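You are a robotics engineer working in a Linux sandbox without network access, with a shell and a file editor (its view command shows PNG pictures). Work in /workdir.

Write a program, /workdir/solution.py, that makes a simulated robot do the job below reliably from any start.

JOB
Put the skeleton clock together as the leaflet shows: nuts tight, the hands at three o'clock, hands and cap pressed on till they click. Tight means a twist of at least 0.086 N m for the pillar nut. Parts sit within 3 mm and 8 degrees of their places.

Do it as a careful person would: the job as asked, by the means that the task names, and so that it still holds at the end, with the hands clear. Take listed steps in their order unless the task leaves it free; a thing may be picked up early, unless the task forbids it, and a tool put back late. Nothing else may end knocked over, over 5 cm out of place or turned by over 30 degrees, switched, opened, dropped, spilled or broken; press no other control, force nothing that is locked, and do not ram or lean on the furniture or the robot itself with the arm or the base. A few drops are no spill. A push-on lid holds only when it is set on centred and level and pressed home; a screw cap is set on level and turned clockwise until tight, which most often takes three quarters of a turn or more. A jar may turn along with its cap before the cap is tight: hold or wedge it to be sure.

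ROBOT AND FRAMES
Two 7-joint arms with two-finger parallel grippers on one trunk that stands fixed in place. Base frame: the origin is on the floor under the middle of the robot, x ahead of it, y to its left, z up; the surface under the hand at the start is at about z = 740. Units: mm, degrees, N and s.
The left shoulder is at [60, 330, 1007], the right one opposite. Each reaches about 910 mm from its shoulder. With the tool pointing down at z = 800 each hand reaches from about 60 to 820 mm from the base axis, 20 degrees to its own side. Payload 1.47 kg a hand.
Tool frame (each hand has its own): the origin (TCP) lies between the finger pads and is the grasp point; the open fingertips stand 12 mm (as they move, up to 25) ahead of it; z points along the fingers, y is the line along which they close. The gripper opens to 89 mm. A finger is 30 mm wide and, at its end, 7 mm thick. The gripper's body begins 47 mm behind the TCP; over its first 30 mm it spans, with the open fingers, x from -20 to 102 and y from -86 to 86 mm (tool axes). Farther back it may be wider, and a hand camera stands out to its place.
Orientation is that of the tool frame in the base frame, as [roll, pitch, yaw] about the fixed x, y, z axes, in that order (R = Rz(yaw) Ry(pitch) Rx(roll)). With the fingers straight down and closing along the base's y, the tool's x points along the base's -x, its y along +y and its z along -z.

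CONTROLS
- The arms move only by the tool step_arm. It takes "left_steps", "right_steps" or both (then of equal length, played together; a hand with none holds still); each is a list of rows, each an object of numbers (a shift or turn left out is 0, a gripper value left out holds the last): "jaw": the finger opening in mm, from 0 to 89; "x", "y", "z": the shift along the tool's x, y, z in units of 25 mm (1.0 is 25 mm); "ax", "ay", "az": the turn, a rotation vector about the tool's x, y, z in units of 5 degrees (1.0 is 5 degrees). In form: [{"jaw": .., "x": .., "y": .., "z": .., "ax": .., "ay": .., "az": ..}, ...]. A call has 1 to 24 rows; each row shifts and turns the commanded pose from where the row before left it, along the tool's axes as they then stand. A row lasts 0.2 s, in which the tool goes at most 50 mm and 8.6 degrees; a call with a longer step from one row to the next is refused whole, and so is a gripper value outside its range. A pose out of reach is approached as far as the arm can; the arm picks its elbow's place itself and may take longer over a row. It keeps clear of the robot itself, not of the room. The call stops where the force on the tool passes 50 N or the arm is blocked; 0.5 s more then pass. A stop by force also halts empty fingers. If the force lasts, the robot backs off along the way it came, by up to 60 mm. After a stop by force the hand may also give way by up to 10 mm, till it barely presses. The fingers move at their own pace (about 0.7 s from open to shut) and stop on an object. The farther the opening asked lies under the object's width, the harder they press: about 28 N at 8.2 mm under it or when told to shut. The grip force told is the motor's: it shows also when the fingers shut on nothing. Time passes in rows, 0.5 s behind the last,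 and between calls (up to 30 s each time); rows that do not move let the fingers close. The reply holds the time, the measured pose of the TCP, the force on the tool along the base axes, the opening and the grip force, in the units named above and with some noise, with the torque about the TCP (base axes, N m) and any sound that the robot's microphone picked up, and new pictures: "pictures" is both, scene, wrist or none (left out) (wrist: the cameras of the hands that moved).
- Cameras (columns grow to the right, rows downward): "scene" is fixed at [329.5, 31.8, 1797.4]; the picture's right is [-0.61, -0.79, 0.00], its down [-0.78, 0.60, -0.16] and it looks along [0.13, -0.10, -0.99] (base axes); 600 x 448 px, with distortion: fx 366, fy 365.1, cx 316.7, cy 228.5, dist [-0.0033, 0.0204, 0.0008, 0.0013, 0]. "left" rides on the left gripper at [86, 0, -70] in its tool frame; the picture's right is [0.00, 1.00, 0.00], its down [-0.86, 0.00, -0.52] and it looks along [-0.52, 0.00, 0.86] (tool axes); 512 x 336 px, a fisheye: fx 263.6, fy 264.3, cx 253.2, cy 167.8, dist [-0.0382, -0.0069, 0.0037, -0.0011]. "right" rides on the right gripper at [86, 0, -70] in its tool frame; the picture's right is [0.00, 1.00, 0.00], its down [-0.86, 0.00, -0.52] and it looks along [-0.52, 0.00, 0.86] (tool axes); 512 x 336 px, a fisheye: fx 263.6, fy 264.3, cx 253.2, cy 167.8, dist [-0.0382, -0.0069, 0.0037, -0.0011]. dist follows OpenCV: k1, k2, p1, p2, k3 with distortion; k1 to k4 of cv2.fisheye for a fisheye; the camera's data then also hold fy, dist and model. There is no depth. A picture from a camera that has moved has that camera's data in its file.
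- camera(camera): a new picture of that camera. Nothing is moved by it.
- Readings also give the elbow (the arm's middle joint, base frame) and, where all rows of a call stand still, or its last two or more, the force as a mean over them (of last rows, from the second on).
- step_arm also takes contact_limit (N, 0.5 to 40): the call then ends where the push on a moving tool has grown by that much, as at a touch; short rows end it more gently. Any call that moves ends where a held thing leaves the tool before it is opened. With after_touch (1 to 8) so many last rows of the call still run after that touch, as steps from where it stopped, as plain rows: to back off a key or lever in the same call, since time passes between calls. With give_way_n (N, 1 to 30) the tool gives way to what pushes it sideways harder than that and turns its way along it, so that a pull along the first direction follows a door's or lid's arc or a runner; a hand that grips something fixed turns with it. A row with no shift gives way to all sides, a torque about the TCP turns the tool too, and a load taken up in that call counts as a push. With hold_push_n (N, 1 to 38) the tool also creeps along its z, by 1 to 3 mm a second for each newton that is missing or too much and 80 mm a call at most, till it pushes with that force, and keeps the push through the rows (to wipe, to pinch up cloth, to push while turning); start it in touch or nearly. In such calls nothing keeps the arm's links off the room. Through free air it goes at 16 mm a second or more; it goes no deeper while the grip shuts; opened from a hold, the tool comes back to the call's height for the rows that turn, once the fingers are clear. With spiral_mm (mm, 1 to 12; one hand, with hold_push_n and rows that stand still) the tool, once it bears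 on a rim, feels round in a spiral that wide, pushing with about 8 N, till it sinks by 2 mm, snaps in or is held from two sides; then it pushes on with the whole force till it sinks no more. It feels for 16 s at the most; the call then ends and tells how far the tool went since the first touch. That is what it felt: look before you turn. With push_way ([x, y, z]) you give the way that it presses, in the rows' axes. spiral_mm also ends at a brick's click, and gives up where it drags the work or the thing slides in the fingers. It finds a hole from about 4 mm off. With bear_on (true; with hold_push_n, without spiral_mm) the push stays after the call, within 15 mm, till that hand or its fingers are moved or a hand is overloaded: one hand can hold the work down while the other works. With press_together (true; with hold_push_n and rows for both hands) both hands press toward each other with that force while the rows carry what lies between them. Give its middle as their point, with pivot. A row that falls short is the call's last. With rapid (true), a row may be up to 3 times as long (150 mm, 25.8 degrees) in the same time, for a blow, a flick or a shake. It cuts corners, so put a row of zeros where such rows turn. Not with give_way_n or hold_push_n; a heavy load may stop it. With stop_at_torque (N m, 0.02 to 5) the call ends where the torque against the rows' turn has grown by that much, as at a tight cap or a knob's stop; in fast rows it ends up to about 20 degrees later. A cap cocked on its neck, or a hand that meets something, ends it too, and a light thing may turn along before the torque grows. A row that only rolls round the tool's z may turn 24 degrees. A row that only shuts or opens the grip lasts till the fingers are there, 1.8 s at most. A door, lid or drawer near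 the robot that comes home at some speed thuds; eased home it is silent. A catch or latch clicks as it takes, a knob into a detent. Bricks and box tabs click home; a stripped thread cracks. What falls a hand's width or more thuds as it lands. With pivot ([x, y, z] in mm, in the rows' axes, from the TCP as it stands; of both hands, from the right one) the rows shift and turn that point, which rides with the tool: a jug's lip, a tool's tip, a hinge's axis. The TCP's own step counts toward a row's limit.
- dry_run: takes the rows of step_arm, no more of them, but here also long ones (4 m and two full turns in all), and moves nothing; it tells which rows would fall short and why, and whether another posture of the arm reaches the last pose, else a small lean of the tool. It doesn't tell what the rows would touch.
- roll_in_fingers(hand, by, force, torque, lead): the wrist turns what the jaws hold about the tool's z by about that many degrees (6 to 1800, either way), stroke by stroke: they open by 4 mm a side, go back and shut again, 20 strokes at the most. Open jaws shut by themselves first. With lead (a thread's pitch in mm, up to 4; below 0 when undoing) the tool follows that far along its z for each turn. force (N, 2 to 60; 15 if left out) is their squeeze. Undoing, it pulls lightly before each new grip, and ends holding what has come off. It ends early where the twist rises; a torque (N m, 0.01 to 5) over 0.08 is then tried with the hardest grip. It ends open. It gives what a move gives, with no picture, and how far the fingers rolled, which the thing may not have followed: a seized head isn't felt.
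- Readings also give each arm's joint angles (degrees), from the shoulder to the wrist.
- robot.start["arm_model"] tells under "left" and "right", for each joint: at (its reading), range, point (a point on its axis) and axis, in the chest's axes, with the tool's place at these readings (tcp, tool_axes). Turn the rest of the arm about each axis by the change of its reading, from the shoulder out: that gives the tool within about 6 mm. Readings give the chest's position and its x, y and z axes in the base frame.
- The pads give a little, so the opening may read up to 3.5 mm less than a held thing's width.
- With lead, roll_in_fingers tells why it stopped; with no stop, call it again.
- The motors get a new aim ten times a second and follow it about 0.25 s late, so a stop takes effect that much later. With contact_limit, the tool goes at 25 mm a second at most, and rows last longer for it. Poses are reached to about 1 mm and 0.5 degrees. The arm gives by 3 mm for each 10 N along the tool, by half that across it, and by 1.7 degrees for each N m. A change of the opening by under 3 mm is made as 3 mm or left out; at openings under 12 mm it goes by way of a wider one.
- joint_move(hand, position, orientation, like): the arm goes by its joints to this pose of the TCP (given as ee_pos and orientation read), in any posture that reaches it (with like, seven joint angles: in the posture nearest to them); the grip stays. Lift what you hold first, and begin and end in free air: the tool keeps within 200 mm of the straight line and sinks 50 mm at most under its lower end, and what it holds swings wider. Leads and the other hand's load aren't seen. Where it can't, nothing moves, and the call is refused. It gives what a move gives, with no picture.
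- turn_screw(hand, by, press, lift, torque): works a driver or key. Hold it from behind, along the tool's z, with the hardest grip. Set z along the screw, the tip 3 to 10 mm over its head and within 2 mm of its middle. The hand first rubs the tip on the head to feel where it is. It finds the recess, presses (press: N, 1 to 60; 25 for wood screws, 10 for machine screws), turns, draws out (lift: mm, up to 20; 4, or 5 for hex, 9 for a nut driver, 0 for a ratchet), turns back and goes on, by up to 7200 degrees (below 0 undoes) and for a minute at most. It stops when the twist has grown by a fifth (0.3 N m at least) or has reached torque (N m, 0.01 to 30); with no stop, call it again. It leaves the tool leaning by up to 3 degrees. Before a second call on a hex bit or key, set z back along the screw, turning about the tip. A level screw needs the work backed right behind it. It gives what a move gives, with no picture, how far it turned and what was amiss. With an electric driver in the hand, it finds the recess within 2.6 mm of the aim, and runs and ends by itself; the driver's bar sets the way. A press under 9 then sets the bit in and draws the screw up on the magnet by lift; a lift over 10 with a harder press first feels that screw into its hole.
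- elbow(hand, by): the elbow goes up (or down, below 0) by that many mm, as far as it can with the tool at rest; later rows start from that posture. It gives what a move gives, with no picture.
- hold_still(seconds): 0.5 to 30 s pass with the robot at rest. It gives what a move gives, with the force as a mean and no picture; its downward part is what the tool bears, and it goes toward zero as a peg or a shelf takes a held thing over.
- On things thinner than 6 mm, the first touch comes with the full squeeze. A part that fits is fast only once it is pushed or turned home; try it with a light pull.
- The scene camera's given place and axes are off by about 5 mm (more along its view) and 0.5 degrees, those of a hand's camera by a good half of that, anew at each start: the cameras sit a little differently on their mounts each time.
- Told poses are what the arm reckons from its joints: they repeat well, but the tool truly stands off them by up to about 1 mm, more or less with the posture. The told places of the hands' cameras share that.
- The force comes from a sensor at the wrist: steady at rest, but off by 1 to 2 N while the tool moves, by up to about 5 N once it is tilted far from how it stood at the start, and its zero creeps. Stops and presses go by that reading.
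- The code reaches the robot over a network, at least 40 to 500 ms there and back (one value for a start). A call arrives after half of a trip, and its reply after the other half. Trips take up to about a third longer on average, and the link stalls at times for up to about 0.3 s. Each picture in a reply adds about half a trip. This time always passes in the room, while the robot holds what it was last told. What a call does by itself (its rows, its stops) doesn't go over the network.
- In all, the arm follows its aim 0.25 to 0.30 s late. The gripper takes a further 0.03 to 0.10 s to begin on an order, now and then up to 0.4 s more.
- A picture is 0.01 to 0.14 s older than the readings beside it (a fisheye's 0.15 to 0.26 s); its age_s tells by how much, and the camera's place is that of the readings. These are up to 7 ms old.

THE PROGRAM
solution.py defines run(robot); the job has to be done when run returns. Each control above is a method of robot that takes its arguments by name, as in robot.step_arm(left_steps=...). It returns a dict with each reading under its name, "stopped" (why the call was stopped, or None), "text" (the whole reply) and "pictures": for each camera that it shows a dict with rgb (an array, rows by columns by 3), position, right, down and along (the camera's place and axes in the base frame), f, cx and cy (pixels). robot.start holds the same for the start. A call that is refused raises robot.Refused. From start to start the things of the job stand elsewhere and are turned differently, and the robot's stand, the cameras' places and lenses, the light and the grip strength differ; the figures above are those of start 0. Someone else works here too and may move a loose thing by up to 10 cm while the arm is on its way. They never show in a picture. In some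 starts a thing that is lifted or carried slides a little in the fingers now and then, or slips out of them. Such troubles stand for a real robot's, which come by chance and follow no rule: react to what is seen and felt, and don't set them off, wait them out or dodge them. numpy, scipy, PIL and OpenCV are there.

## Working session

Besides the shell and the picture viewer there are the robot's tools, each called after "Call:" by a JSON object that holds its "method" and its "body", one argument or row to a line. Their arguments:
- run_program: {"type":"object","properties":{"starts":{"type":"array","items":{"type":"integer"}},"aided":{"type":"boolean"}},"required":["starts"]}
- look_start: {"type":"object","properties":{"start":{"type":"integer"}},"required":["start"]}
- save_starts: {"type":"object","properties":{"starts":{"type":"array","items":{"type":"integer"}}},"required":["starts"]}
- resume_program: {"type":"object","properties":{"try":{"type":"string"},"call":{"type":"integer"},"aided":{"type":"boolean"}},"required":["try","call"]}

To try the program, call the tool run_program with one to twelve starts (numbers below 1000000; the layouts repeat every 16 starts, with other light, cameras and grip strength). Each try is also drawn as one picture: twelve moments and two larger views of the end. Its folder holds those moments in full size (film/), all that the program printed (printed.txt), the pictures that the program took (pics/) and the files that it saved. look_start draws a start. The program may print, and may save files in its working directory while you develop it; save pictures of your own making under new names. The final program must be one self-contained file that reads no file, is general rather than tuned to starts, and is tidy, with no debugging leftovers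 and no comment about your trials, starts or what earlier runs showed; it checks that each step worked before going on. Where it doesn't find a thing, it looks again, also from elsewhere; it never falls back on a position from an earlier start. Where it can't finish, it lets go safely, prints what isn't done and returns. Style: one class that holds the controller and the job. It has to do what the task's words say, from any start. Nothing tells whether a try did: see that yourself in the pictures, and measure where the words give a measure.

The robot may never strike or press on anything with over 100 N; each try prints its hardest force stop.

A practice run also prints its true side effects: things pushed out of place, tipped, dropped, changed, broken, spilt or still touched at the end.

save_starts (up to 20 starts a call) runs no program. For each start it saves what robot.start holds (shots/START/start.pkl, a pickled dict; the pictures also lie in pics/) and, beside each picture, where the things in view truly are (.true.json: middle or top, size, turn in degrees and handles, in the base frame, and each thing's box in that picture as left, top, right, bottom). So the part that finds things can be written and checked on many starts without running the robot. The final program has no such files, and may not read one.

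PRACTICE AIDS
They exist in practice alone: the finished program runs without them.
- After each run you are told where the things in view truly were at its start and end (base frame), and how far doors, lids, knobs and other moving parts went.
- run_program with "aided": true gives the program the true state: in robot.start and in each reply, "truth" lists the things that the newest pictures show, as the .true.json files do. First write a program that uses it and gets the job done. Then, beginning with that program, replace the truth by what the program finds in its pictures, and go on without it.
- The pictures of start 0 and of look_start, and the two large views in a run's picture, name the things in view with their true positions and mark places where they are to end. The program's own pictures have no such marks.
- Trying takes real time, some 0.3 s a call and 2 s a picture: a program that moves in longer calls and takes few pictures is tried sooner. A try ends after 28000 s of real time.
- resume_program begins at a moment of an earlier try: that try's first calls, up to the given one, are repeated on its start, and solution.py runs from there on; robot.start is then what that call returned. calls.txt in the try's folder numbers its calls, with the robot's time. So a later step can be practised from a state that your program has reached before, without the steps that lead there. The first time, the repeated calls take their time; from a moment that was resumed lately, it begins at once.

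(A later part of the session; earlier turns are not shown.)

```bash
cd /workdir; cat src/h_job.py | sed -n 1,420p
```

```text
# ---------------------------------------------------------------- the controller and the job

HOME = {hand: downward((310, 330 * side, 1000), 0) for hand, side in SIDE.items()}
SURVEY_LINES = {'right': (-350, -190, -30), 'left': (130, 290)}
SURVEY_POSTS = ((470, 0), (550, 20), (670, 31), (790, 31))          # the camera's x and the tool's lean
SURVEY_HEIGHT, LOOKOUT = 1000, np.array([520, 0, 1220])
ALL_ROUND = ((-125, 42), (-65, 28), (0, 0), (0, 30), (65, 28), (125, 42))
WORK_AREA = np.array([[-390, -305], [310, 685]])                    # corners, from the peg board's middle
ROOM, CLEAR_HEIGHT = 18., 940.
NUT_TWIST, NUT_PITCH, HARDEST_PUSH = .15, .8, 40.
PECKS = [(0, 0)] + [polar(radius, angle) for radius in (1.2, 2.3) for angle in (180, 0, 120, 300, 240, 60)]
ATTEMPTS = 20


class Clockmaker:
    """Puts the clock together, one arm at a time. A RuntimeError stands for a setback that may be tried again."""

    def __init__(self, robot):
        self.robot, self.state = robot, robot.start
        self.hand = self.aim = self.load = self.clock = None
        self.mounts = {hand: np.eye(4) for hand in SIDE}
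        self.fixtures, self.parts, self.steps_left = {}, [], list(STEPS)
        self.barred, self.failed_grips, self.outlook = [], [], None
        self.surveys, self.faint, self.ready, self.placed, self.clicked = 0, FAINT, False, None, False

    # ------------------------------------------------------------ what is known

    def tool(self):
        axes = Rotation.from_euler('xyz', self.state[self.hand + '_orientation'], degrees=True).as_matrix()
        return frame(self.state[self.hand + '_ee_pos'], axes)

    def jaw(self):
        return self.state[self.hand + '_grip_width']

    def force(self):
        return np.array(self.state[self.hand + '_wrist_force'])

    def things(self, *without):
        known = [self.clock, *self.fixtures.values(), *self.parts]
        return [thing for thing in known if thing and not any(thing is other for other in without)]

    def forget(self, part):
        self.parts = [other for other in self.parts if other is not part]

    def doubt(self, part):
        """Takes a find for false, so that the search goes on elsewhere."""
        self.forget(part)
        self.barred.append(part)

    def missing(self):
        names = [step.name for step in self.steps_left]
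        for part in self.parts:
            names.remove(part.name)
        return names

    def work_area(self):
        return WORK_AREA + self.fixtures['peg board'].pose[:2, 3]

    # ------------------------------------------------------------ moving

    def order(self, control, **arguments):
        """Calls one of the robot's controls and tells why it stopped early, if it did."""
        try:
            self.state = getattr(self.robot, control)(**arguments)
        except self.robot.Refused as refusal:
            raise RuntimeError(f'the robot refused {control}: {refusal}') from None
        if self.steps_left and self.steps_left[0].name in PUSHED:
            self.clicked |= any(sound in str(self.state.get('heard')) for sound in ('snap', 'click'))
        if self.state['stopped']:
            self.aim = self.tool()
        return self.state['stopped'] or ''

    def play(self, poses=(), jaw=None, still=0, **options):
        """Takes the working hand through the poses and tells whether a touch ended that."""
        poses = list(filled_in(self.aim, poses))
        for first in range(0, max(len(poses), 1), 24):
            rows = rows_through(self.aim, poses[first:first + 24]) + [{} for _ in range(still)]
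            if jaw is not None:
                rows[0]['jaw'] = float(jaw)
            self.aim = [self.aim, *poses[first:first + 24]][-1]
            stopped = self.order('step_arm', **{self.hand + '_steps': rows}, **options)
            if self.load and ('left the tool' in stopped or self.jaw() < self.load.width - 4):
                part = self.let_go()
                if part.name in SMALL:
                    self.forget(part)
                raise RuntimeError(f'the {part.name} slipped out of the fingers')
            if 'contact_limit' in options and 'as much as was asked' in stopped:
                return True
            if 'left the tool' in stopped:
                return False
            if stopped:
                raise RuntimeError(stopped)
            if np.greater(gap(self.tool(), self.aim), (12, 6)).any():
                self.aim = self.tool()
                raise RuntimeError('the arm fell short of its goal')
        return False

    def shove(self, goal):
        """One step of the commanded pose against something that doesn't give."""
        rows, self.aim = rows_through(self.aim, [goal]), goal
        return self.order('step_arm', **{self.hand + '_steps': rows + [{}]})

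    def move(self, goal, step=45., jaw=None, route=None):
        """Goes to the goal, straight or by the route, and checks that it got there."""
        def arrived():
            return np.less(gap(self.tool(), goal), (2.5, 2)).all()

        for _ in range(3):
            self.play(route or between(self.hand, self.aim, goal, step), jaw)
            if not arrived():
                self.play(still=1)
            if arrived():
                self.aim = nudged(goal, .2 * twist_between(goal, self.tool()))
                return
            self.aim, route = self.tool(), None
        raise RuntimeError('the arm fell short of its goal')

    def joints(self):
        return self.state[self.hand + '_joint angles']

    def move_by_joints(self, goal, like):
        angles = Rotation.from_matrix(goal[:3, :3]).as_euler('xyz', degrees=True)
        self.order('joint_move', hand=self.hand, position=goal[:3, 3].tolist(), orientation=angles.tolist(), like=like)
        self.aim = self.tool()

    def relax(self):
        """Takes an arm whose elbow has sunk or whose wrist has wound up back to its plain posture at home."""
        _, _, upper_arm, _, forearm, wrist, roll = self.joints()
        if max(abs(upper_arm), abs(forearm)) > 75 or wrist < 0 or abs(roll) > 165:
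            heights = np.arange(self.aim[2, 3], CLEAR_HEIGHT, 20) + 20 - self.aim[2, 3]
            with contextlib.suppress(RuntimeError):
                self.play([drawn_in(self.hand, shift(z=height) @ self.aim, 25) for height in heights], still=1)
            try:
                self.move_by_joints(HOME[self.hand], HOME_JOINTS)
            except RuntimeError:
                with contextlib.suppress(RuntimeError):
                    self.play(between(self.hand, self.aim, HOME[self.hand]), still=1)
                self.move_by_joints(HOME[self.hand], HOME_JOINTS)

    def feel(self, goal, force, step=2.):
        return self.play(between(self.hand, self.aim, goal, step), contact_limit=force)

    def rise(self, height):
        self.move(drawn_in(self.hand, shift(z=height) @ self.aim, 3), 12)

    def lift(self, height):
        """Raises the load gently, stepping away from what it rubs on, and lets go of it if it stays caught."""
        top = self.aim[2, 3] + height
        for _ in range(5):
            if not self.feel(drawn_in(self.hand, shift(z=top - self.aim[2, 3]) @ self.aim, 3), 6, 4):
                return
            self.play([shift(*np.clip(.5 * self.force()[:2], -2, 2)) @ self.aim], still=1)
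        raise RuntimeError(f'the {self.release().name} is caught')

    def back_off(self, distance):
        self.move(drawn_in(self.hand, self.aim @ shift(z=-distance), 3), 12)

    def set_jaw(self, jaw):
        self.play(jaw=jaw, still=1)

    def open_fingers(self, jaw):
        for _ in range(3):
            if self.jaw() < jaw - 2:
                self.set_jaw(jaw)

    def travel(self, goal, jaw=None):
        """Goes up, across and down to the goal, by the lowest way that keeps clear of everything."""
        def leg(*stations):
            return [drawn_in(self.hand, pose, 3) for start, end in zip(stations, stations[1:])
                    for pose in between(self.hand, start, end, 35)]

        if not self.load:
            self.relax()
        things, widths = self.things(), {round(self.jaw()), round(self.jaw() if jaw is None else jaw)}
        for inward, height in itertools.product((0, 160), (0, 830, 870, 910, 950, 1000)):
            first, last = (shift(z=max(height - end[2, 3], 0)) @ end for end in (self.aim, goal))
            ways = [shift(x=-inward * (end[0, 3] > 600)) @ end for end in (first, last)] if inward else []
            across = leg(first, *ways, last)
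            if all(clearance(pose, width, things, self.load, ROOM) >= ROOM
                   for pose in [first, *across] for width in widths):
                break
        if height > self.aim[2, 3]:
            self.play(leg(self.aim, first))
        self.move(goal, jaw=jaw, route=across + (leg(last, goal) if height > goal[2, 3] else []))

    def park(self):
        self.travel(HOME[self.hand], WIDE_OPEN)
        self.move_by_joints(HOME[self.hand], HOME_JOINTS)

    def use(self, hand):
        if hand != self.hand:
            self.park()
            self.hand = hand
            self.aim = self.tool()

    # ------------------------------------------------------------ looking

    def look(self):
        self.play(still=1, pictures='wrist')
        return view_from(self.state['pictures'][self.hand], self.tool(), self.jaw(), self.mounts[self.hand])

    def look_round(self, place, distance=175, angles=((-80, 28), (0, 28), (80, 28))):
        """Views of a place from several sides, each given by the tool's roll and the camera's slant."""
        views, outward = [], heading(place - SHOULDER[self.hand])
        for roll, slant in angles[::-1 if roll_of(self.hand, self.aim) > 0 else 1]:
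            for farther, lean in itertools.product((0, 35, 80), range(0, 49, 6)):
                camera = (shift(*place) @ turn(Z, outward) @ turn(Y, -lean) @ downward((0, 0, 0), roll)
                          @ turn(Y, -slant) @ shift(z=-distance - farther))
                tool = camera @ turn(Y, CAMERA_PITCH) @ shift(*-CAMERA_AT)
                if reachable(self.hand, tool, 14) and clearance(tool, WIDE_OPEN, self.things(), floor=ROOM) > ROOM + 2:
                    self.travel(tool, WIDE_OPEN)
                    views.append(self.look())
                    break
        return views

    def look_out(self):
        """A view of the whole table from high up, always from the same place, with the parts known by then."""
        camera = downward(LOOKOUT + (self.work_area()[:, 1].mean() + 30 * SIDE[self.hand]) * Y, 0)
        self.travel(camera @ turn(Y, CAMERA_PITCH) @ shift(*-CAMERA_AT), WIDE_OPEN)
        self.play(still=1)
        return Record(hand=self.hand, view=self.look(), parts=[Record(**vars(part)) for part in self.parts])

    def scan(self):
        """Views of the whole table by both hands, from other places each time."""
        views, aside = {}, (0, 55, -45)[self.surveys % 3]
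        self.surveys += 1
        for hand in sorted(SIDE, key=lambda hand: hand != self.hand):
            self.use(hand)
            views[hand] = []
            for line, y in enumerate(SURVEY_LINES[hand]):
                for x, lean in SURVEY_POSTS[::-1 if line % 2 else 1]:
                    camera = downward((x - abs(aside) * .7, y + aside, SURVEY_HEIGHT), 0) @ turn(Y, lean)
                    self.travel(drawn_in(hand, camera @ shift(*-CAMERA_AT)), WIDE_OPEN)
                    views[hand].append(self.look())
        return views

    def find_large_things(self, views):
        """Finds the clock, the peg board, the rack, the dial and the plate, as far as they are still apart."""
        sheet, found = overview(views, np.array([620, 0, TABLE + 14]), (440, 600), 3.5), {}
        left = [step.name for step in self.steps_left]
        for name, shape, height, yaws in (('enamel dial', SHAPES['enamel dial'], 12, [0]),
                                          ('clock', CLOCK, 0, range(0, 45, 5)),
                                          ('peg board', PEG_BOARD, 0, range(0, 360, 4)),
                                          ('front plate', SHAPES['front plate'], 12, range(0, 360, 6)),
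                                          ('rack', RACK, 0, range(0, 360, 4))):
            if name not in LARGE or name in left:
                found[name] = find_large(name, shape, TABLE + height, yaws, sheet, views, list(found.values()),
                                         LOOSE if name in LARGE else STANDING)
        return found

    def calibrate_camera(self, survey_views):
        """Finds how the working hand's camera sits on its mount, from views all round the clock."""
        views = self.look_round(self.clock.pose[:3, 3] + 57 * Z, 235, ALL_ROUND)
        _, mount = calibrate([self.clock], views, np.eye(4), (6, 4, 3, 2, 2, 1.4, 1.4, 1, 1))
        seen = fit(CLOCK, self.clock.pose, views, STANDING, (), WIDE_SPANS)
        if seen.share < CHANCE:
            raise RuntimeError('the clock is not where it was')
        self.clock.pose, self.clock.share = seen.pose, seen.share
        _, self.mounts[self.hand] = calibrate([self.clock], views + survey_views, mount, (2, 1.4, 1, 1))

    def get_ready(self):
        """Surveys the table, calibrates both cameras and finds everything."""
        for hand in SIDE:
            self.hand = hand
            self.move_by_joints(HOME[hand], HOME_JOINTS)
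        scans = self.scan()
        views = [*scans['left'], *scans['right']]
        found = self.find_large_things(views)
        self.clock = found['clock']
        self.clock.pose = turned_clock(self.clock, views, ())
        self.fixtures = {'peg board': found['peg board'], 'rack': found['rack'], 'leaflet': find_leaflet(views)}
        for hand in sorted(SIDE, key=lambda hand: hand != self.hand):
            self.use(hand)
            self.calibrate_camera(scans[hand])
        self.take_stock(views)
        self.ready = True

    def take_stock(self, views):
        """Renews all that is known from views of the whole table."""
        found = self.find_large_things(views)
        self.fixtures.update({name: found[name] for name in ('peg board', 'rack')})
        self.parts = [part for part in self.parts if part.name in SMALL]
        for name in LARGE:
            if name in found and found[name].share > FAINT:
                self.parts.append(settle_large(found[name], views, self.things()))
        low, high = self.work_area()
        self.review(views, (low + high) / 2, (high - low) / 2, self.faint, SMALL)

    def spots_in(self, views, centre, half):
        """Busy places in an area that no known thing accounts for."""
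        board, (low, high) = self.fixtures['peg board'], self.work_area()
        marks = carry(board.pose, [(*at, 0) for at in PEGS + list(itertools.product((133, -133), (80, -80)))])
        return [spot for spot in busy_spots(views, np.r_[centre, TABLE + 10], half, self.things(*self.parts))
                if (low < spot[:2]).all() and (spot[:2] < high).all()
                and np.linalg.norm((marks - spot)[:, :2], axis=1).min() > 6
                and not any(covers(thing, spot, 5) for thing in self.things(board))]

    def levels(self):
        """The heights over the table at which something may come to lie on the clock."""
        return [level for name, level in LEVELS.items() if all(step.name != name for step in self.steps_left)]

    def spots_on_clock(self):
        return [carry(self.clock.pose, (x, y, level + 10)) for level in self.levels()
                for x, y in itertools.product(range(-72, 73, 36), repeat=2) if math.hypot(x, y) < 90]

    def review(self, views, centre, half, faint, names=()):
        """Checks the small parts known in an area, then looks there for those gone and the named ones, if missing."""
        names = list(names)
        for part in self.parts:
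            close = views_of(views, middle_of(part), 4, [self.clock])
            if part.name in SMALL and len(close) > 1 and (np.abs(middle_of(part)[:2] - centre) < half).all():
                self.forget(part)
                result = settle(part.name, part.pose, close, self.things(), tilt_of(part.pose) > 9)
                if result.share > min(self.faint, .8 * part.share):
                    self.parts.append(result)
                else:
                    names.append(part.name)
        wanted = [name for name in self.missing() if name in names and name in SMALL]
        if wanted:
            spots = self.spots_in(views, centre, half)
            self.parts += search(wanted, spots, views, self.things(), self.barred, faint)

    def hand_for(self, place):
        """The working hand if it reaches the place, or else the one that comes nearer."""
        return max(SIDE, key=lambda hand: min(spare_reach(hand, downward(place, 0)), 0) + 40 * (hand == self.hand))

    def examine(self, part):
        """Looks closely where a part is thought to be. Gives it as now seen, or None if it isn't there."""
        place = carry(part.pose, part.shape.middle * (.4, .4, 1))
        faint = FAINT if part.name in LARGE else np.clip(part.share - .06, TRACE, self.faint)
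        self.use(self.hand_for(place + 60 * Z))
        views = self.look_round(place, 175 + 60 * (part.name in LARGE))
        self.forget(part)
        if part.name in LARGE:
            seen = [settle_large(part, views, self.things())]
        else:
            self.review(views, place[:2], (75, 75), PLAIN)
            foot = np.r_[place[:2], carry(part.pose, part.shape.cloud)[:, 2].min() + 10]
            spots = [foot] + self.spots_in(views, place[:2], (34, 34))[:3]
            seen = search([part.name], spots, views, self.things(), [], faint, part)
        if not seen or seen[0].share < faint:
            self.doubt(part)
            self.review(views, place[:2], (140, 140), PLAIN, [part.name])
            return None
        if part.name == NUT and seen[0].pose[:3, 2] @ part.pose[:3, 2] < 0:
            seen[0].pose = turned_over(seen[0])
        if part.name in HANDS and not 9 < tilt_of(seen[0].pose) < 160:
            seen[0].pose = either_face(seen[0], views, self.things())
        self.parts += seen
        return seen[0]

    def known(self, name):
        return [part for part in self.parts if part.name == name]

    def trace(self, name):
        """Looks for a lost part where the table has changed during the step, and last where such a part stood before."""
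        self.use(self.outlook.hand)
        before, now, (low, high) = self.outlook, self.look_out(), self.work_area()
        leads = [(0, FAINT, np.r_[middle_of(part)[:2], TABLE + 10]) for part in before.parts if part.name == name
                 and not any(covers(other, middle_of(part), 9) for other in now.parts)]
        for spot, amount in changed_spots(before.view, now.view, np.r_[(low + high) / 2, TABLE + 10], (high - low) / 2):
            explained = any(covers(part, spot, 14) for part in before.parts + now.parts)
            leads.append((.3 * amount, FAINT, spot) if explained else (amount, TRACE, spot))
        for _, faint, spot in sorted(leads, key=lambda lead: -lead[0])[:4]:
            ray, aside = now.view.pose[:3, 3] - spot, np.linalg.norm(spot[:2] - self.clock.pose[:2, 3])
            spots = [spot + ray * level / ray[2] for level in [0] * int(aside > 80) + self.levels() * int(aside < 115)]
            self.use(self.hand_for(spot + 60 * Z))
            found = search([name], spots, self.look_round(np.mean(spots, 0)), self.things(), self.barred, faint)
            self.parts += found
            if found:
                return

    def hunt(self, name):
        """Searches the table for a part, then the clock, then closely the places that nothing accounts for."""
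        views, (low, high) = sum(self.scan().values(), []), self.work_area()
        self.take_stock(views)
        if name in LARGE or self.known(name):
            return
        spots = [spot for spot in self.spots_in(views, (low + high) / 2, (high - low) / 2)
                 if not any(covers(part, spot, 9) for part in self.parts)]
        self.use(self.hand_for(self.clock.pose[:3, 3] + 200 * Z))
        views = self.look_round(self.clock.pose[:3, 3] + 40 * Z, 235, ALL_ROUND)
        self.parts += search([name], self.spots_on_clock(), views, self.things(), self.barred, self.faint)
        for _ in range(4):
            if spots and not self.known(name):
                self.examine(thing_of(name, SHAPES[name], shift(*spots[0][:2], TABLE)))
                spots = [spot for spot in spots if np.linalg.norm(spot - spots[0]) > 60]

    def locate(self, step):
        """The part for the step, freshly seen from close by. If it is lost, ever fainter signs of it will do."""
        def trouble(part):
            on_pin = np.linalg.norm((part.pose - self.seat_of(step))[:2, 3]) < 6
            on_clock = np.linalg.norm((part.pose - self.clock.pose)[:2, 3]) < 90
            return tilt_of(part.pose) + part.pose[0, 3] / 20 - 400 * on_pin - 200 * on_clock

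        traced = step.name in LARGE
        for _ in range(12):
            if step.name in self.missing() and not traced:
                traced = True
                self.trace(step.name)
            if self.known(step.name):
                part = self.examine(min(self.known(step.name), key=trouble))
                if part:
                    return part
            else:
                self.hunt(step.name)
                if not self.known(step.name):
                    self.barred, traced = [], step.name in LARGE
                self.faint = max(self.faint - .03, TRACE)
        raise LookupError(f'the {step.name} is nowhere to be seen')

    def check_clock(self, view, others):
        """Renews the clock's pose from the working hand's present view."""
        level = shift(*self.clock.pose[:2, 3], TABLE) @ turn(Z, heading(self.clock.pose[:, 0]))
        seen = max((fit(self.clock.shape, level, [view], STANDING, others, spans) for spans in (SPANS, WIDE_SPANS)),
                   key=merit_of)
        self.clock.share = seen.share
        if seen.share < CHANCE:
```

```bash
cd /workdir; cat src/h_job.py | sed -n 420,860p
```

```text
        if seen.share < CHANCE:
            raise RuntimeError('the clock is not where it was')
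        self.clock.pose = seen.pose

    def find_clock(self):
        """Finds the clock anew, near where it stood or else anywhere on the table."""
        for attempt in range(3):
            centre = self.clock.pose[:3, 3]
            views = sum(self.scan().values(), []) if attempt else self.look_round(centre + 40 * Z, 260)
            sheet = overview(views, centre + 14 * Z, (260, 260), 3.5)
            found = find_large('clock', CLOCK, TABLE, range(0, 45, 5), sheet, views, ())
            self.clock.pose = turned_clock(thing_of('clock', self.clock.shape, found.pose), views, ())
            views = self.look_round(self.clock.pose[:3, 3] + 57 * Z, 235)
            seen = fit(self.clock.shape, self.clock.pose, views, STANDING, (), WIDE_SPANS)
            self.clock.pose, self.clock.share = seen.pose, seen.share
            if seen.share > CHANCE:
                return
        raise LookupError('the clock is nowhere to be seen')

    # ------------------------------------------------------------ planning

    def seat_of(self, step):
        return self.clock.pose @ step.seat

    def reach_for(self, hand, step):
        """By how many mm this arm reaches beyond what the step needs."""
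        tools = np.array([self.seat_of(step) @ grip.pose for grip in straight_grips(step.name)])
        return spare_reach(hand, shift(z=step.entry + 15) @ tools).max()

    def seat_costs(self, hand, step, things):
        """What it costs this hand to put the step's part on its seat, with each of its straight grips."""
        tools = [(self.seat_of(step) @ grip.pose, grip.width) for grip in straight_grips(step.name)]
        return [stance(hand, tool, width, things, (7,))[0]
                if reachable(hand, shift(z=step.entry + 15) @ tool, 2) else np.inf for tool, width in tools]

    def plan_fitting(self, part, step):
        """The best grip with which one hand can take the part straight to its seat, if there is one."""
        best, bound, grips = None, 60, straight_grips(part.name)
        for hand in SIDE if tilt_of(part.pose) < 10 else ():
            seats = self.seat_costs(hand, step, self.things(part))
            for index, grip in enumerate(grips):
                fitting = index if part.name in KEYED else np.argmin(seats)
                cost, tool = seats[fitting] + 1.5 * (hand != self.hand), part.pose @ grip.pose
                if cost < bound and not tried_before(tool, self.failed_grips):
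                    extra, jaw = stance(hand, tool, grip.width, self.things())
                    if cost + extra < bound:
                        bound, best = cost + extra, Record(hand=hand, grip=grip, jaw=jaw, fitting=grips[fitting].pose)
        return best

    def plan_staging(self, part, *without):
        """The best grip with which to stand the part up elsewhere, if there is one."""
        best = None
        for hand in sorted(SIDE, key=lambda hand: hand != self.hand):
            best = best_grip(hand, part, self.things(part, *without), best.cost - 2 if best else 70, self.failed_grips) or best
        return best

    def free_place(self):
        """A tool pose that lets the load down on bare table, where the arm that is to fit it can stand over it."""
        part, things, (low, high) = self.load.part, self.things(), self.work_area()
        _, lean, height = setting_down(part.shape, Record(pose=inverse(self.load.pose), width=self.load.width))
        step = next(step for step in self.steps_left if step.name == part.name)
        places = np.array([(x, y, TABLE) for x in np.arange(max(low[0] + 70, 340), high[0] - 140, 25)
                           for y in np.arange(low[1] + 80, high[1] - 200, 25)])
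        taken = cKDTree(np.vstack([carry(thing.pose, thing.shape.cloud)[:, :2] for thing in things]))
        room = taken.query(places[:, :2])[0] - part.shape.extent
        above = np.array([downward(place + 90 * Z, 0) for place in places])
        fitters = [hand for hand in SIDE if min(self.seat_costs(hand, step, things)) < 30] or SIDE
        spare = np.max([spare_reach(hand, above) - 25 * (hand != self.hand) for hand in fitters], 0)
        away = np.linalg.norm((places - self.load.origin[:3, 3])[:, :2], axis=1)
        costs = (150 / np.clip(room, 1, 80) + away / 300 + 3 * (away < 80) * self.load.stood
                 + np.maximum(45 - spare, 0) / 10 + 999 * (spare_reach(self.hand, above) < 0))
        options = []
        for index in np.argsort(costs)[:40:3]:
            for yaw in range(0, 360, 30):
                tool = downward((0, 0, 0), yaw) @ turn(Y, lean)
                tool[:3, 3] = places[index] + height * Z - carry(tool @ self.load.pose, part.shape.middle) * (1, 1, 0)
                options.append((costs[index] + stance(self.hand, tool, self.load.width, things, (12,))[0]
                                + 50 * (rest_on(things, HUB, shift(*places[index] + 30 * Z))[2, 3] > TABLE)
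                                + 100 / max(clearance(shift(z=24) @ tool, self.load.width, things, self.load), 1), tool))
        cost, tool = min(options, key=lambda option: option[0])
        on_rack = part.name in LARGE and covers(self.fixtures['rack'], self.load.origin[:3, 3], 60)
        return self.load.origin if on_rack or cost > 150 else tool

    # ------------------------------------------------------------ handling

    def grasp(self, thing, plan):
        """Comes in along the fingers, after a last look, and shuts them; gives the tool pose that was aimed at."""
        self.use(plan.hand)
        tool, wide = thing.pose @ plan.grip.pose, min(plan.grip.width + 26, WIDE_OPEN)
        self.failed_grips.append(tool)
        back = next((back for back in (45, 65, 85) if clearance(tool @ shift(z=-back), wide, self.things()) > 6), 105)
        self.travel(drawn_in(self.hand, tool @ shift(z=-back), 3), wide)
        stands = tilt_of(thing.pose) < 9
        seen = fit(thing.shape, thing.pose, [self.look()], STANDING if stands else LEANING, self.things(thing))
        if seen.share < TRACE or gap(seen.pose, thing.pose)[0] > 6:
            raise RuntimeError(f'the {thing.name} has moved')
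        round_and_upright = thing.name in SMALL and thing.name not in KEYED and stands
        thing.pose = frame(seen.pose[:3, 3], (thing if round_and_upright else seen).pose[:3, :3])
        tool = thing.pose @ plan.grip.pose
        self.move(drawn_in(self.hand, tool @ shift(z=5 - back), 1), jaw=plan.jaw)
        self.feel(tool, 4, 2.5)
        if gap(self.tool(), tool)[0] < 3:
            self.set_jaw(0)
            if abs(self.jaw() - plan.grip.width) < 1.8:
                self.failed_grips.pop()
                return tool
            self.set_jaw(plan.jaw)
        self.back_off(30)
        raise RuntimeError(f'the fingers did not get hold of the {thing.name}')

    def pick(self, part, plan):
        """Takes the part up. One that shows only faintly is doubted after every second grip that comes to nothing."""
        try:
            aimed = self.grasp(part, plan)
        except RuntimeError:
            if part.share < PLAIN and len(self.failed_grips) % 2 == 0:
                self.doubt(part)
            raise
        centred = shift(y=-(inverse(self.tool()) @ aimed)[1, 3])
        self.load = Record(part=part, pose=centred @ inverse(self.tool()) @ part.pose, width=self.jaw(), origin=aimed,
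                           stood=tilt_of(part.pose) < 10)
        self.forget(part)
        self.barred = []
        self.lift(16)

    def let_go(self):
        """Notes that the load is now a loose part again, somewhere under the hand."""
        part, pose, self.load = self.load.part, self.tool() @ self.load.pose, None
        part.pose, part.share = rest_on(self.things(), part.shape, upright(pose) if tilt_of(pose) < 50 else pose), CHANCE
        self.parts.append(part)
        return part

    def release(self, by=8):
        part = self.let_go()
        self.play(jaw=min(self.jaw() + by, WIDE_OPEN), still=3)
        return part

    def set_down(self):
        tool = self.free_place()
        self.travel(shift(z=26) @ tool)
        self.move(shift(z=14) @ tool, 6)
        self.feel(shift(z=-1) @ tool, 3, 1.5)
        self.release(12)
        self.back_off(40)

    def restage(self, part):
        """Stands the part up on a free place, or else first takes away a neighbour that is in the way."""
        plan = self.plan_staging(part)
        if not plan:
            near = sorted((other for other in self.parts if other is not part and other.name in SMALL),
                          key=lambda other: np.linalg.norm(middle_of(other) - middle_of(part)))[:3]
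            blocking = next((other for other in near if self.plan_staging(part, other)), None)
            if not blocking and not self.plan_staging(part, *near):
                self.failed_grips = []
                self.doubt(part)
                raise RuntimeError(f'there is no way to grip the {part.name}')
            part = self.examine(blocking or near[0])
            plan = part and self.plan_staging(part)
        if plan:
            self.pick(part, plan)
            self.set_down()

    def draw_clock_near(self):
        """Slides the clock toward an arm if one of its pins is out of reach, pulling in line with its middle."""
        worst = min(self.steps_left, key=lambda step: max(self.reach_for(hand, step) for hand in SIDE))
        hand = max(SIDE, key=lambda hand: self.reach_for(hand, worst))
        if self.reach_for(hand, worst) > 4:
            return
        way = unit((SHOULDER[hand] - self.seat_of(worst)[:3, 3]) * (1, 1, 0))
        pull, options = shift(*way * (10 - self.reach_for(hand, worst))), []
        for grip in straight_grips('clock'):
            cost, jaw = stance(hand, self.clock.pose @ grip.pose, grip.width, self.things())
            lever = self.clock.pose[:3, :3] @ grip.pose[:3, 3]
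            options.append(Record(hand=hand, grip=grip, jaw=jaw, cost=cost + abs(np.cross(lever, way)[2]) / 8))
        plan = min(options, key=lambda option: option.cost)
        self.clock.share = 0.
        self.grasp(self.clock, plan)
        self.play(between(hand, self.aim, pull @ self.aim, 3), still=2)
        self.clock.pose = pull @ self.clock.pose
        self.set_jaw(plan.jaw)
        self.rise(80)
        self.find_clock()

    # ------------------------------------------------------------ fitting

    def line_up(self, step, fitting):
        """Brings the load over its pin and, from a picture of both, gives the tool pose that seats it."""
        self.travel(shift(z=step.entry + 9) @ self.seat_of(step) @ fitting)
        view, part = self.look(), self.load.part
        seen = fit(part.shape, view.tool @ self.load.pose, [view], IN_HAND, axes=view.tool[:3, :3])
        if seen.share < CHANCE:
            raise RuntimeError(f'the {part.name} has shifted in the fingers')
        part.pose, self.load.pose = seen.pose, inverse(view.tool) @ seen.pose
        self.check_clock(view, [part, *self.parts])
        seat = self.seat_of(step)
        skew = heading((fitting @ self.load.pose)[:, 0]) if part.name in KEYED else 0
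        tool = seat @ turn(Z, -skew) @ fitting
        return shift(*seat[:3, 3] - (tool @ self.load.pose)[:3, 3]) @ tool

    def height_over(self, tool):
        return self.tool()[2, 3] - tool[2, 3]

    def slide_down(self, tool, lowest, force):
        """Lowers the hand toward a height over the tool pose for as long as it gets on; gives the height reached."""
        for _ in range(12):
            before = self.height_over(tool)
            touched = self.feel(shift(z=lowest) @ tool, force, 2.2 if before - lowest > 12 else 1.1)
            if not touched or before - self.height_over(tool) < .5 or self.height_over(tool) < lowest + 3:
                break
        return self.height_over(tool)

    def lower(self, step, tool):
        """Feels the load onto its pin and down to its seat; gives how far above that it stays."""
        def turned(pose, yaw):
            foot = (pose @ self.load.pose)[:3, 3]
            return shift(*foot) @ turn(Z, yaw) @ shift(*-foot) @ pose

        wiggle = .8 if step.name in LARGE else 4.
        for index, (x, y) in enumerate(PECKS):
            trial = turned(tool, (0, wiggle, -wiggle)[index % 3] * (step.name == 'enamel dial')) @ shift(x, y)
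            self.move(shift(z=step.entry + 6) @ trial)
            self.aim = self.tool()
            self.move(shift(z=step.entry + 3.5) @ trial)
            if self.slide_down(trial, step.entry - 6, 5) < step.entry - 2.5:
                break
        else:
            raise RuntimeError(f'the {step.name} did not find its pin')
        for yaw in (0, 1, -1, 2, -2):
            tool = turned(trial, yaw * wiggle)
            if yaw:
                self.move(shift(z=self.height_over(tool) + 2.5) @ tool)
            height = self.slide_down(tool, -1.5, 8 if step.name not in LARGE else 5)
            if height < step.proud + 2:
                return height
        if height < 5 and step.name in SMALL and step.name not in PUSHED:
            return height
        raise RuntimeError(f'the {step.name} does not go down')

    def reject_nut(self, nut):
        """A nut only takes its thread with the right face up."""
        nut.pose, self.placed = turned_over(nut), None
        raise RuntimeError('the nut is upside down')

    def insert(self, step, part, plan):
        self.pick(part, plan)
        self.clicked = False
        height = self.lower(step, self.line_up(step, plan.fitting))
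        if step.name in HANDS:
            self.push_home()
        self.release().pose = self.seat_of(step)
        if step.name == NUT and height < step.proud / 2:
            self.rise(30)
            self.reject_nut(part)

    def tool_at(self, step, height=0.):
        """The tool pose that grips the placed part on its seat, raised by so much."""
        return shift(z=height) @ self.seat_of(step) @ self.placed.fitting

    def confirm(self, step):
        """Looks from above at the placed part; gives by how many degrees it is turned from where it should be."""
        part, above = self.placed.part, drawn_in(self.placed.hand, self.tool_at(step, 45), 3)
        self.use(self.placed.hand)
        if np.linalg.norm((above - self.aim)[:2, 3]) > 12:
            self.travel(above, self.placed.grip.width + 8)
        self.open_fingers(self.placed.grip.width + 8)
        self.move(above, 12)
        view = self.look()
        self.check_clock(view, self.parts)
        guess = shift(z=step.proud / 2) @ self.seat_of(step)
        seen = max((fit(part.shape, guess @ turn(Z, yaw), [view], ON_PIN, self.things(part))
                    for yaw in ((0, 4, -4, 8, -8) if part.name in HANDS else (0,))), key=merit_of)
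        if seen.share < CHANCE or gap(seen.pose, guess)[0] > 4:
            self.placed = None
            raise RuntimeError(f'the {step.name} is not seen on its seat')
        part.pose = seen.pose
        return heading((inverse(guess) @ seen.pose)[:, 0]) if step.name in KEYED else 0.

    def straddle(self, step, height):
        """Lowers the open fingers round the placed part."""
        self.move(self.tool_at(step, height + 20), 12)
        if self.slide_down(self.tool_at(step), height, 4) > height + 2.5:
            self.rise(20)
            raise RuntimeError(f'the fingers do not get round the {step.name}')

    def straighten(self, step):
        """Checks that the placed part is on its seat, and turns it on its pin until it points the right way."""
        for attempt in range(4):
            skew = self.confirm(step)
            if abs(skew) < 3.5 + attempt or self.clicked:
                return
            if step.name in LARGE:
                break
            self.straddle(step, 1)
            self.set_jaw(0)
            self.play(between(self.hand, self.aim, self.aim @ turn(Z, skew), swing=1.5), still=2)
        self.placed = None
        raise RuntimeError(f'the {step.name} does not point the right way')

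    def tighten(self, step):
        """Turns the nut until the twist rises, and again until it rises at once; then unwinds the wrist."""
        self.straddle(step, 3)
        stops = []
        for _ in range(5):
            stops.append(self.order('roll_in_fingers', hand=self.hand, by=1500, torque=NUT_TWIST, lead=NUT_PITCH))
            tight, self.aim = 'twist' in stops[-1] and self.state['fingers rolled'] < 120, self.tool()
            if tight or stops[-1] and 'twist' not in stops[-1]:
                break
            self.play([downward(self.tool_at(step, 2.5)[:3, 3], heading(self.aim[:, 0]))])
        wound = SIDE[self.hand] * self.joints()[6]
        self.play([shift(z=height) @ self.aim for height in (0, 0, 8, 20, 32)], self.placed.grip.width + 8)
        self.play([self.aim @ turn(Z, wound * share) for share in (.5, 1)])
        if not any(stops):
            self.reject_nut(self.placed.part)
        if not tight:
            raise RuntimeError('the nut is not tight yet')

    def push_home(self):
        """Presses down ever harder, steering off side forces, until a click is heard; then eases off again."""
        start, top, rest = self.aim, self.tool(), self.force()
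        for _ in range(16):
            push = self.force() - rest
            if self.clicked or push[2] > HARDEST_PUSH or self.height_over(top) < -5:
                break
            if self.shove(shift(*.3 * push[:2], -2.5) @ self.aim):
                break
        self.shove(shift(z=min(self.height_over(top) + 1, 0)) @ start)

    def press(self, step):
        """Feels the top of a small part with the fingertips, on both sides of its pin; presses a push fit home."""
        jaw = 0 if step.name == 'centre cap' else 7.5
        top = self.seat_of(step)[2, 3] + SHAPES[step.name].high.max() + tip_at(jaw)
        tool = self.tool_at(step, top - self.tool_at(step)[2, 3])
        self.move(shift(z=7) @ tool)
        self.set_jaw(jaw)
        height = self.slide_down(tool, -3.5, 4)
        if step.name in PUSHED:
            self.push_home()
        self.open_fingers(self.placed.grip.width + 8)
        if not (self.clicked if step.name in PUSHED else abs(height) < 2.4):
            self.placed = None
            raise RuntimeError(f'the {step.name} is not home')

    def finish(self, step):
        """Makes the placed part fast and checks it; from then on it counts as a piece of the clock."""
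        self.straighten(step)
        if step.name == NUT:
            self.tighten(step)
            self.confirm(step)
        if step.name in SMALL and not self.clicked:
            self.press(step)
        if step.name in KEYED + PUSHED and step.name in SMALL:
            self.straighten(step)
        self.move(drawn_in(self.hand, self.tool_at(step, 45), 3), 12)
        self.forget(self.placed.part)
        self.clock.shape = joined(self.clock.shape, SHAPES[step.name], step.seat[:3, 3])

    # ------------------------------------------------------------ the job

    def recover(self):
        """Leaves the working hand empty and in free air; a load that can't be taken to a free place is let down here."""
        for attempt in range(6):
            try:
                self.aim = self.tool()
                if self.load and attempt > 2:
                    with contextlib.suppress(RuntimeError):
                        self.feel(shift(z=TABLE - self.aim[2, 3]) @ self.aim, 3, 4)
                    if self.load:
                        self.release()
                if self.load:
                    self.lift(16)
                elif self.state[self.hand + '_gripper_force'] > 5:
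                    self.set_jaw(min(self.jaw() + 10, WIDE_OPEN))
                self.relax()
                if self.load:
                    self.set_down()
                return
            except RuntimeError as setback:
                print('Setback:', setback)

    def place(self, step):
        """Puts the step's part on its pin, unless it is fast there already, or else stands it where that can be done."""
        self.draw_clock_near()
        self.outlook = self.outlook or self.look_out()
        part = self.locate(step)
        plan = self.plan_fitting(part, step)
        if not plan:
            return self.restage(part)
        on_pin = gap(part.pose, self.seat_of(step))[0] < step.proud + 3
        if not (on_pin and (self.clicked or step.name == NUT)):
            self.insert(step, part, plan)
        self.placed = Record(part=part, **vars(plan))

    def carry_out(self, step):
        """Tries the step until it is done; after every third setback the other hand takes over if it can."""
        self.barred, self.failed_grips, self.faint, self.placed, self.clicked = [], [], FAINT, None, False
        self.outlook, setbacks = None, 0
        for _ in range(ATTEMPTS):
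            try:
                if not self.ready:
                    self.get_ready()
                if setbacks > 2:
                    setbacks = 0
                    self.use(next(hand for hand in SIDE if hand != self.hand))
                if self.clock.share < CHANCE:
                    self.find_clock()
                if not self.placed:
                    self.place(step)
                if self.placed:
                    return self.finish(step)
            except (RuntimeError, ValueError, cv2.error) as setback:
                print('Setback:', setback)
                setbacks += 1
                self.recover()
        raise LookupError(f'the {step.name} could not be fitted')

    def assemble(self):
        try:
            while self.steps_left:
                self.carry_out(self.steps_left[0])
                del self.steps_left[0]
            print('The clock is put together.')
        except LookupError as reason:
            print(f'Stopped: {reason}. Not fitted:', ', '.join(step.name for step in self.steps_left))
        try:
            self.recover()
            self.park()
        except RuntimeError as reason:
            print('The arm could not be parked:', reason)


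def run(robot):
    Clockmaker(robot).assemble()
```

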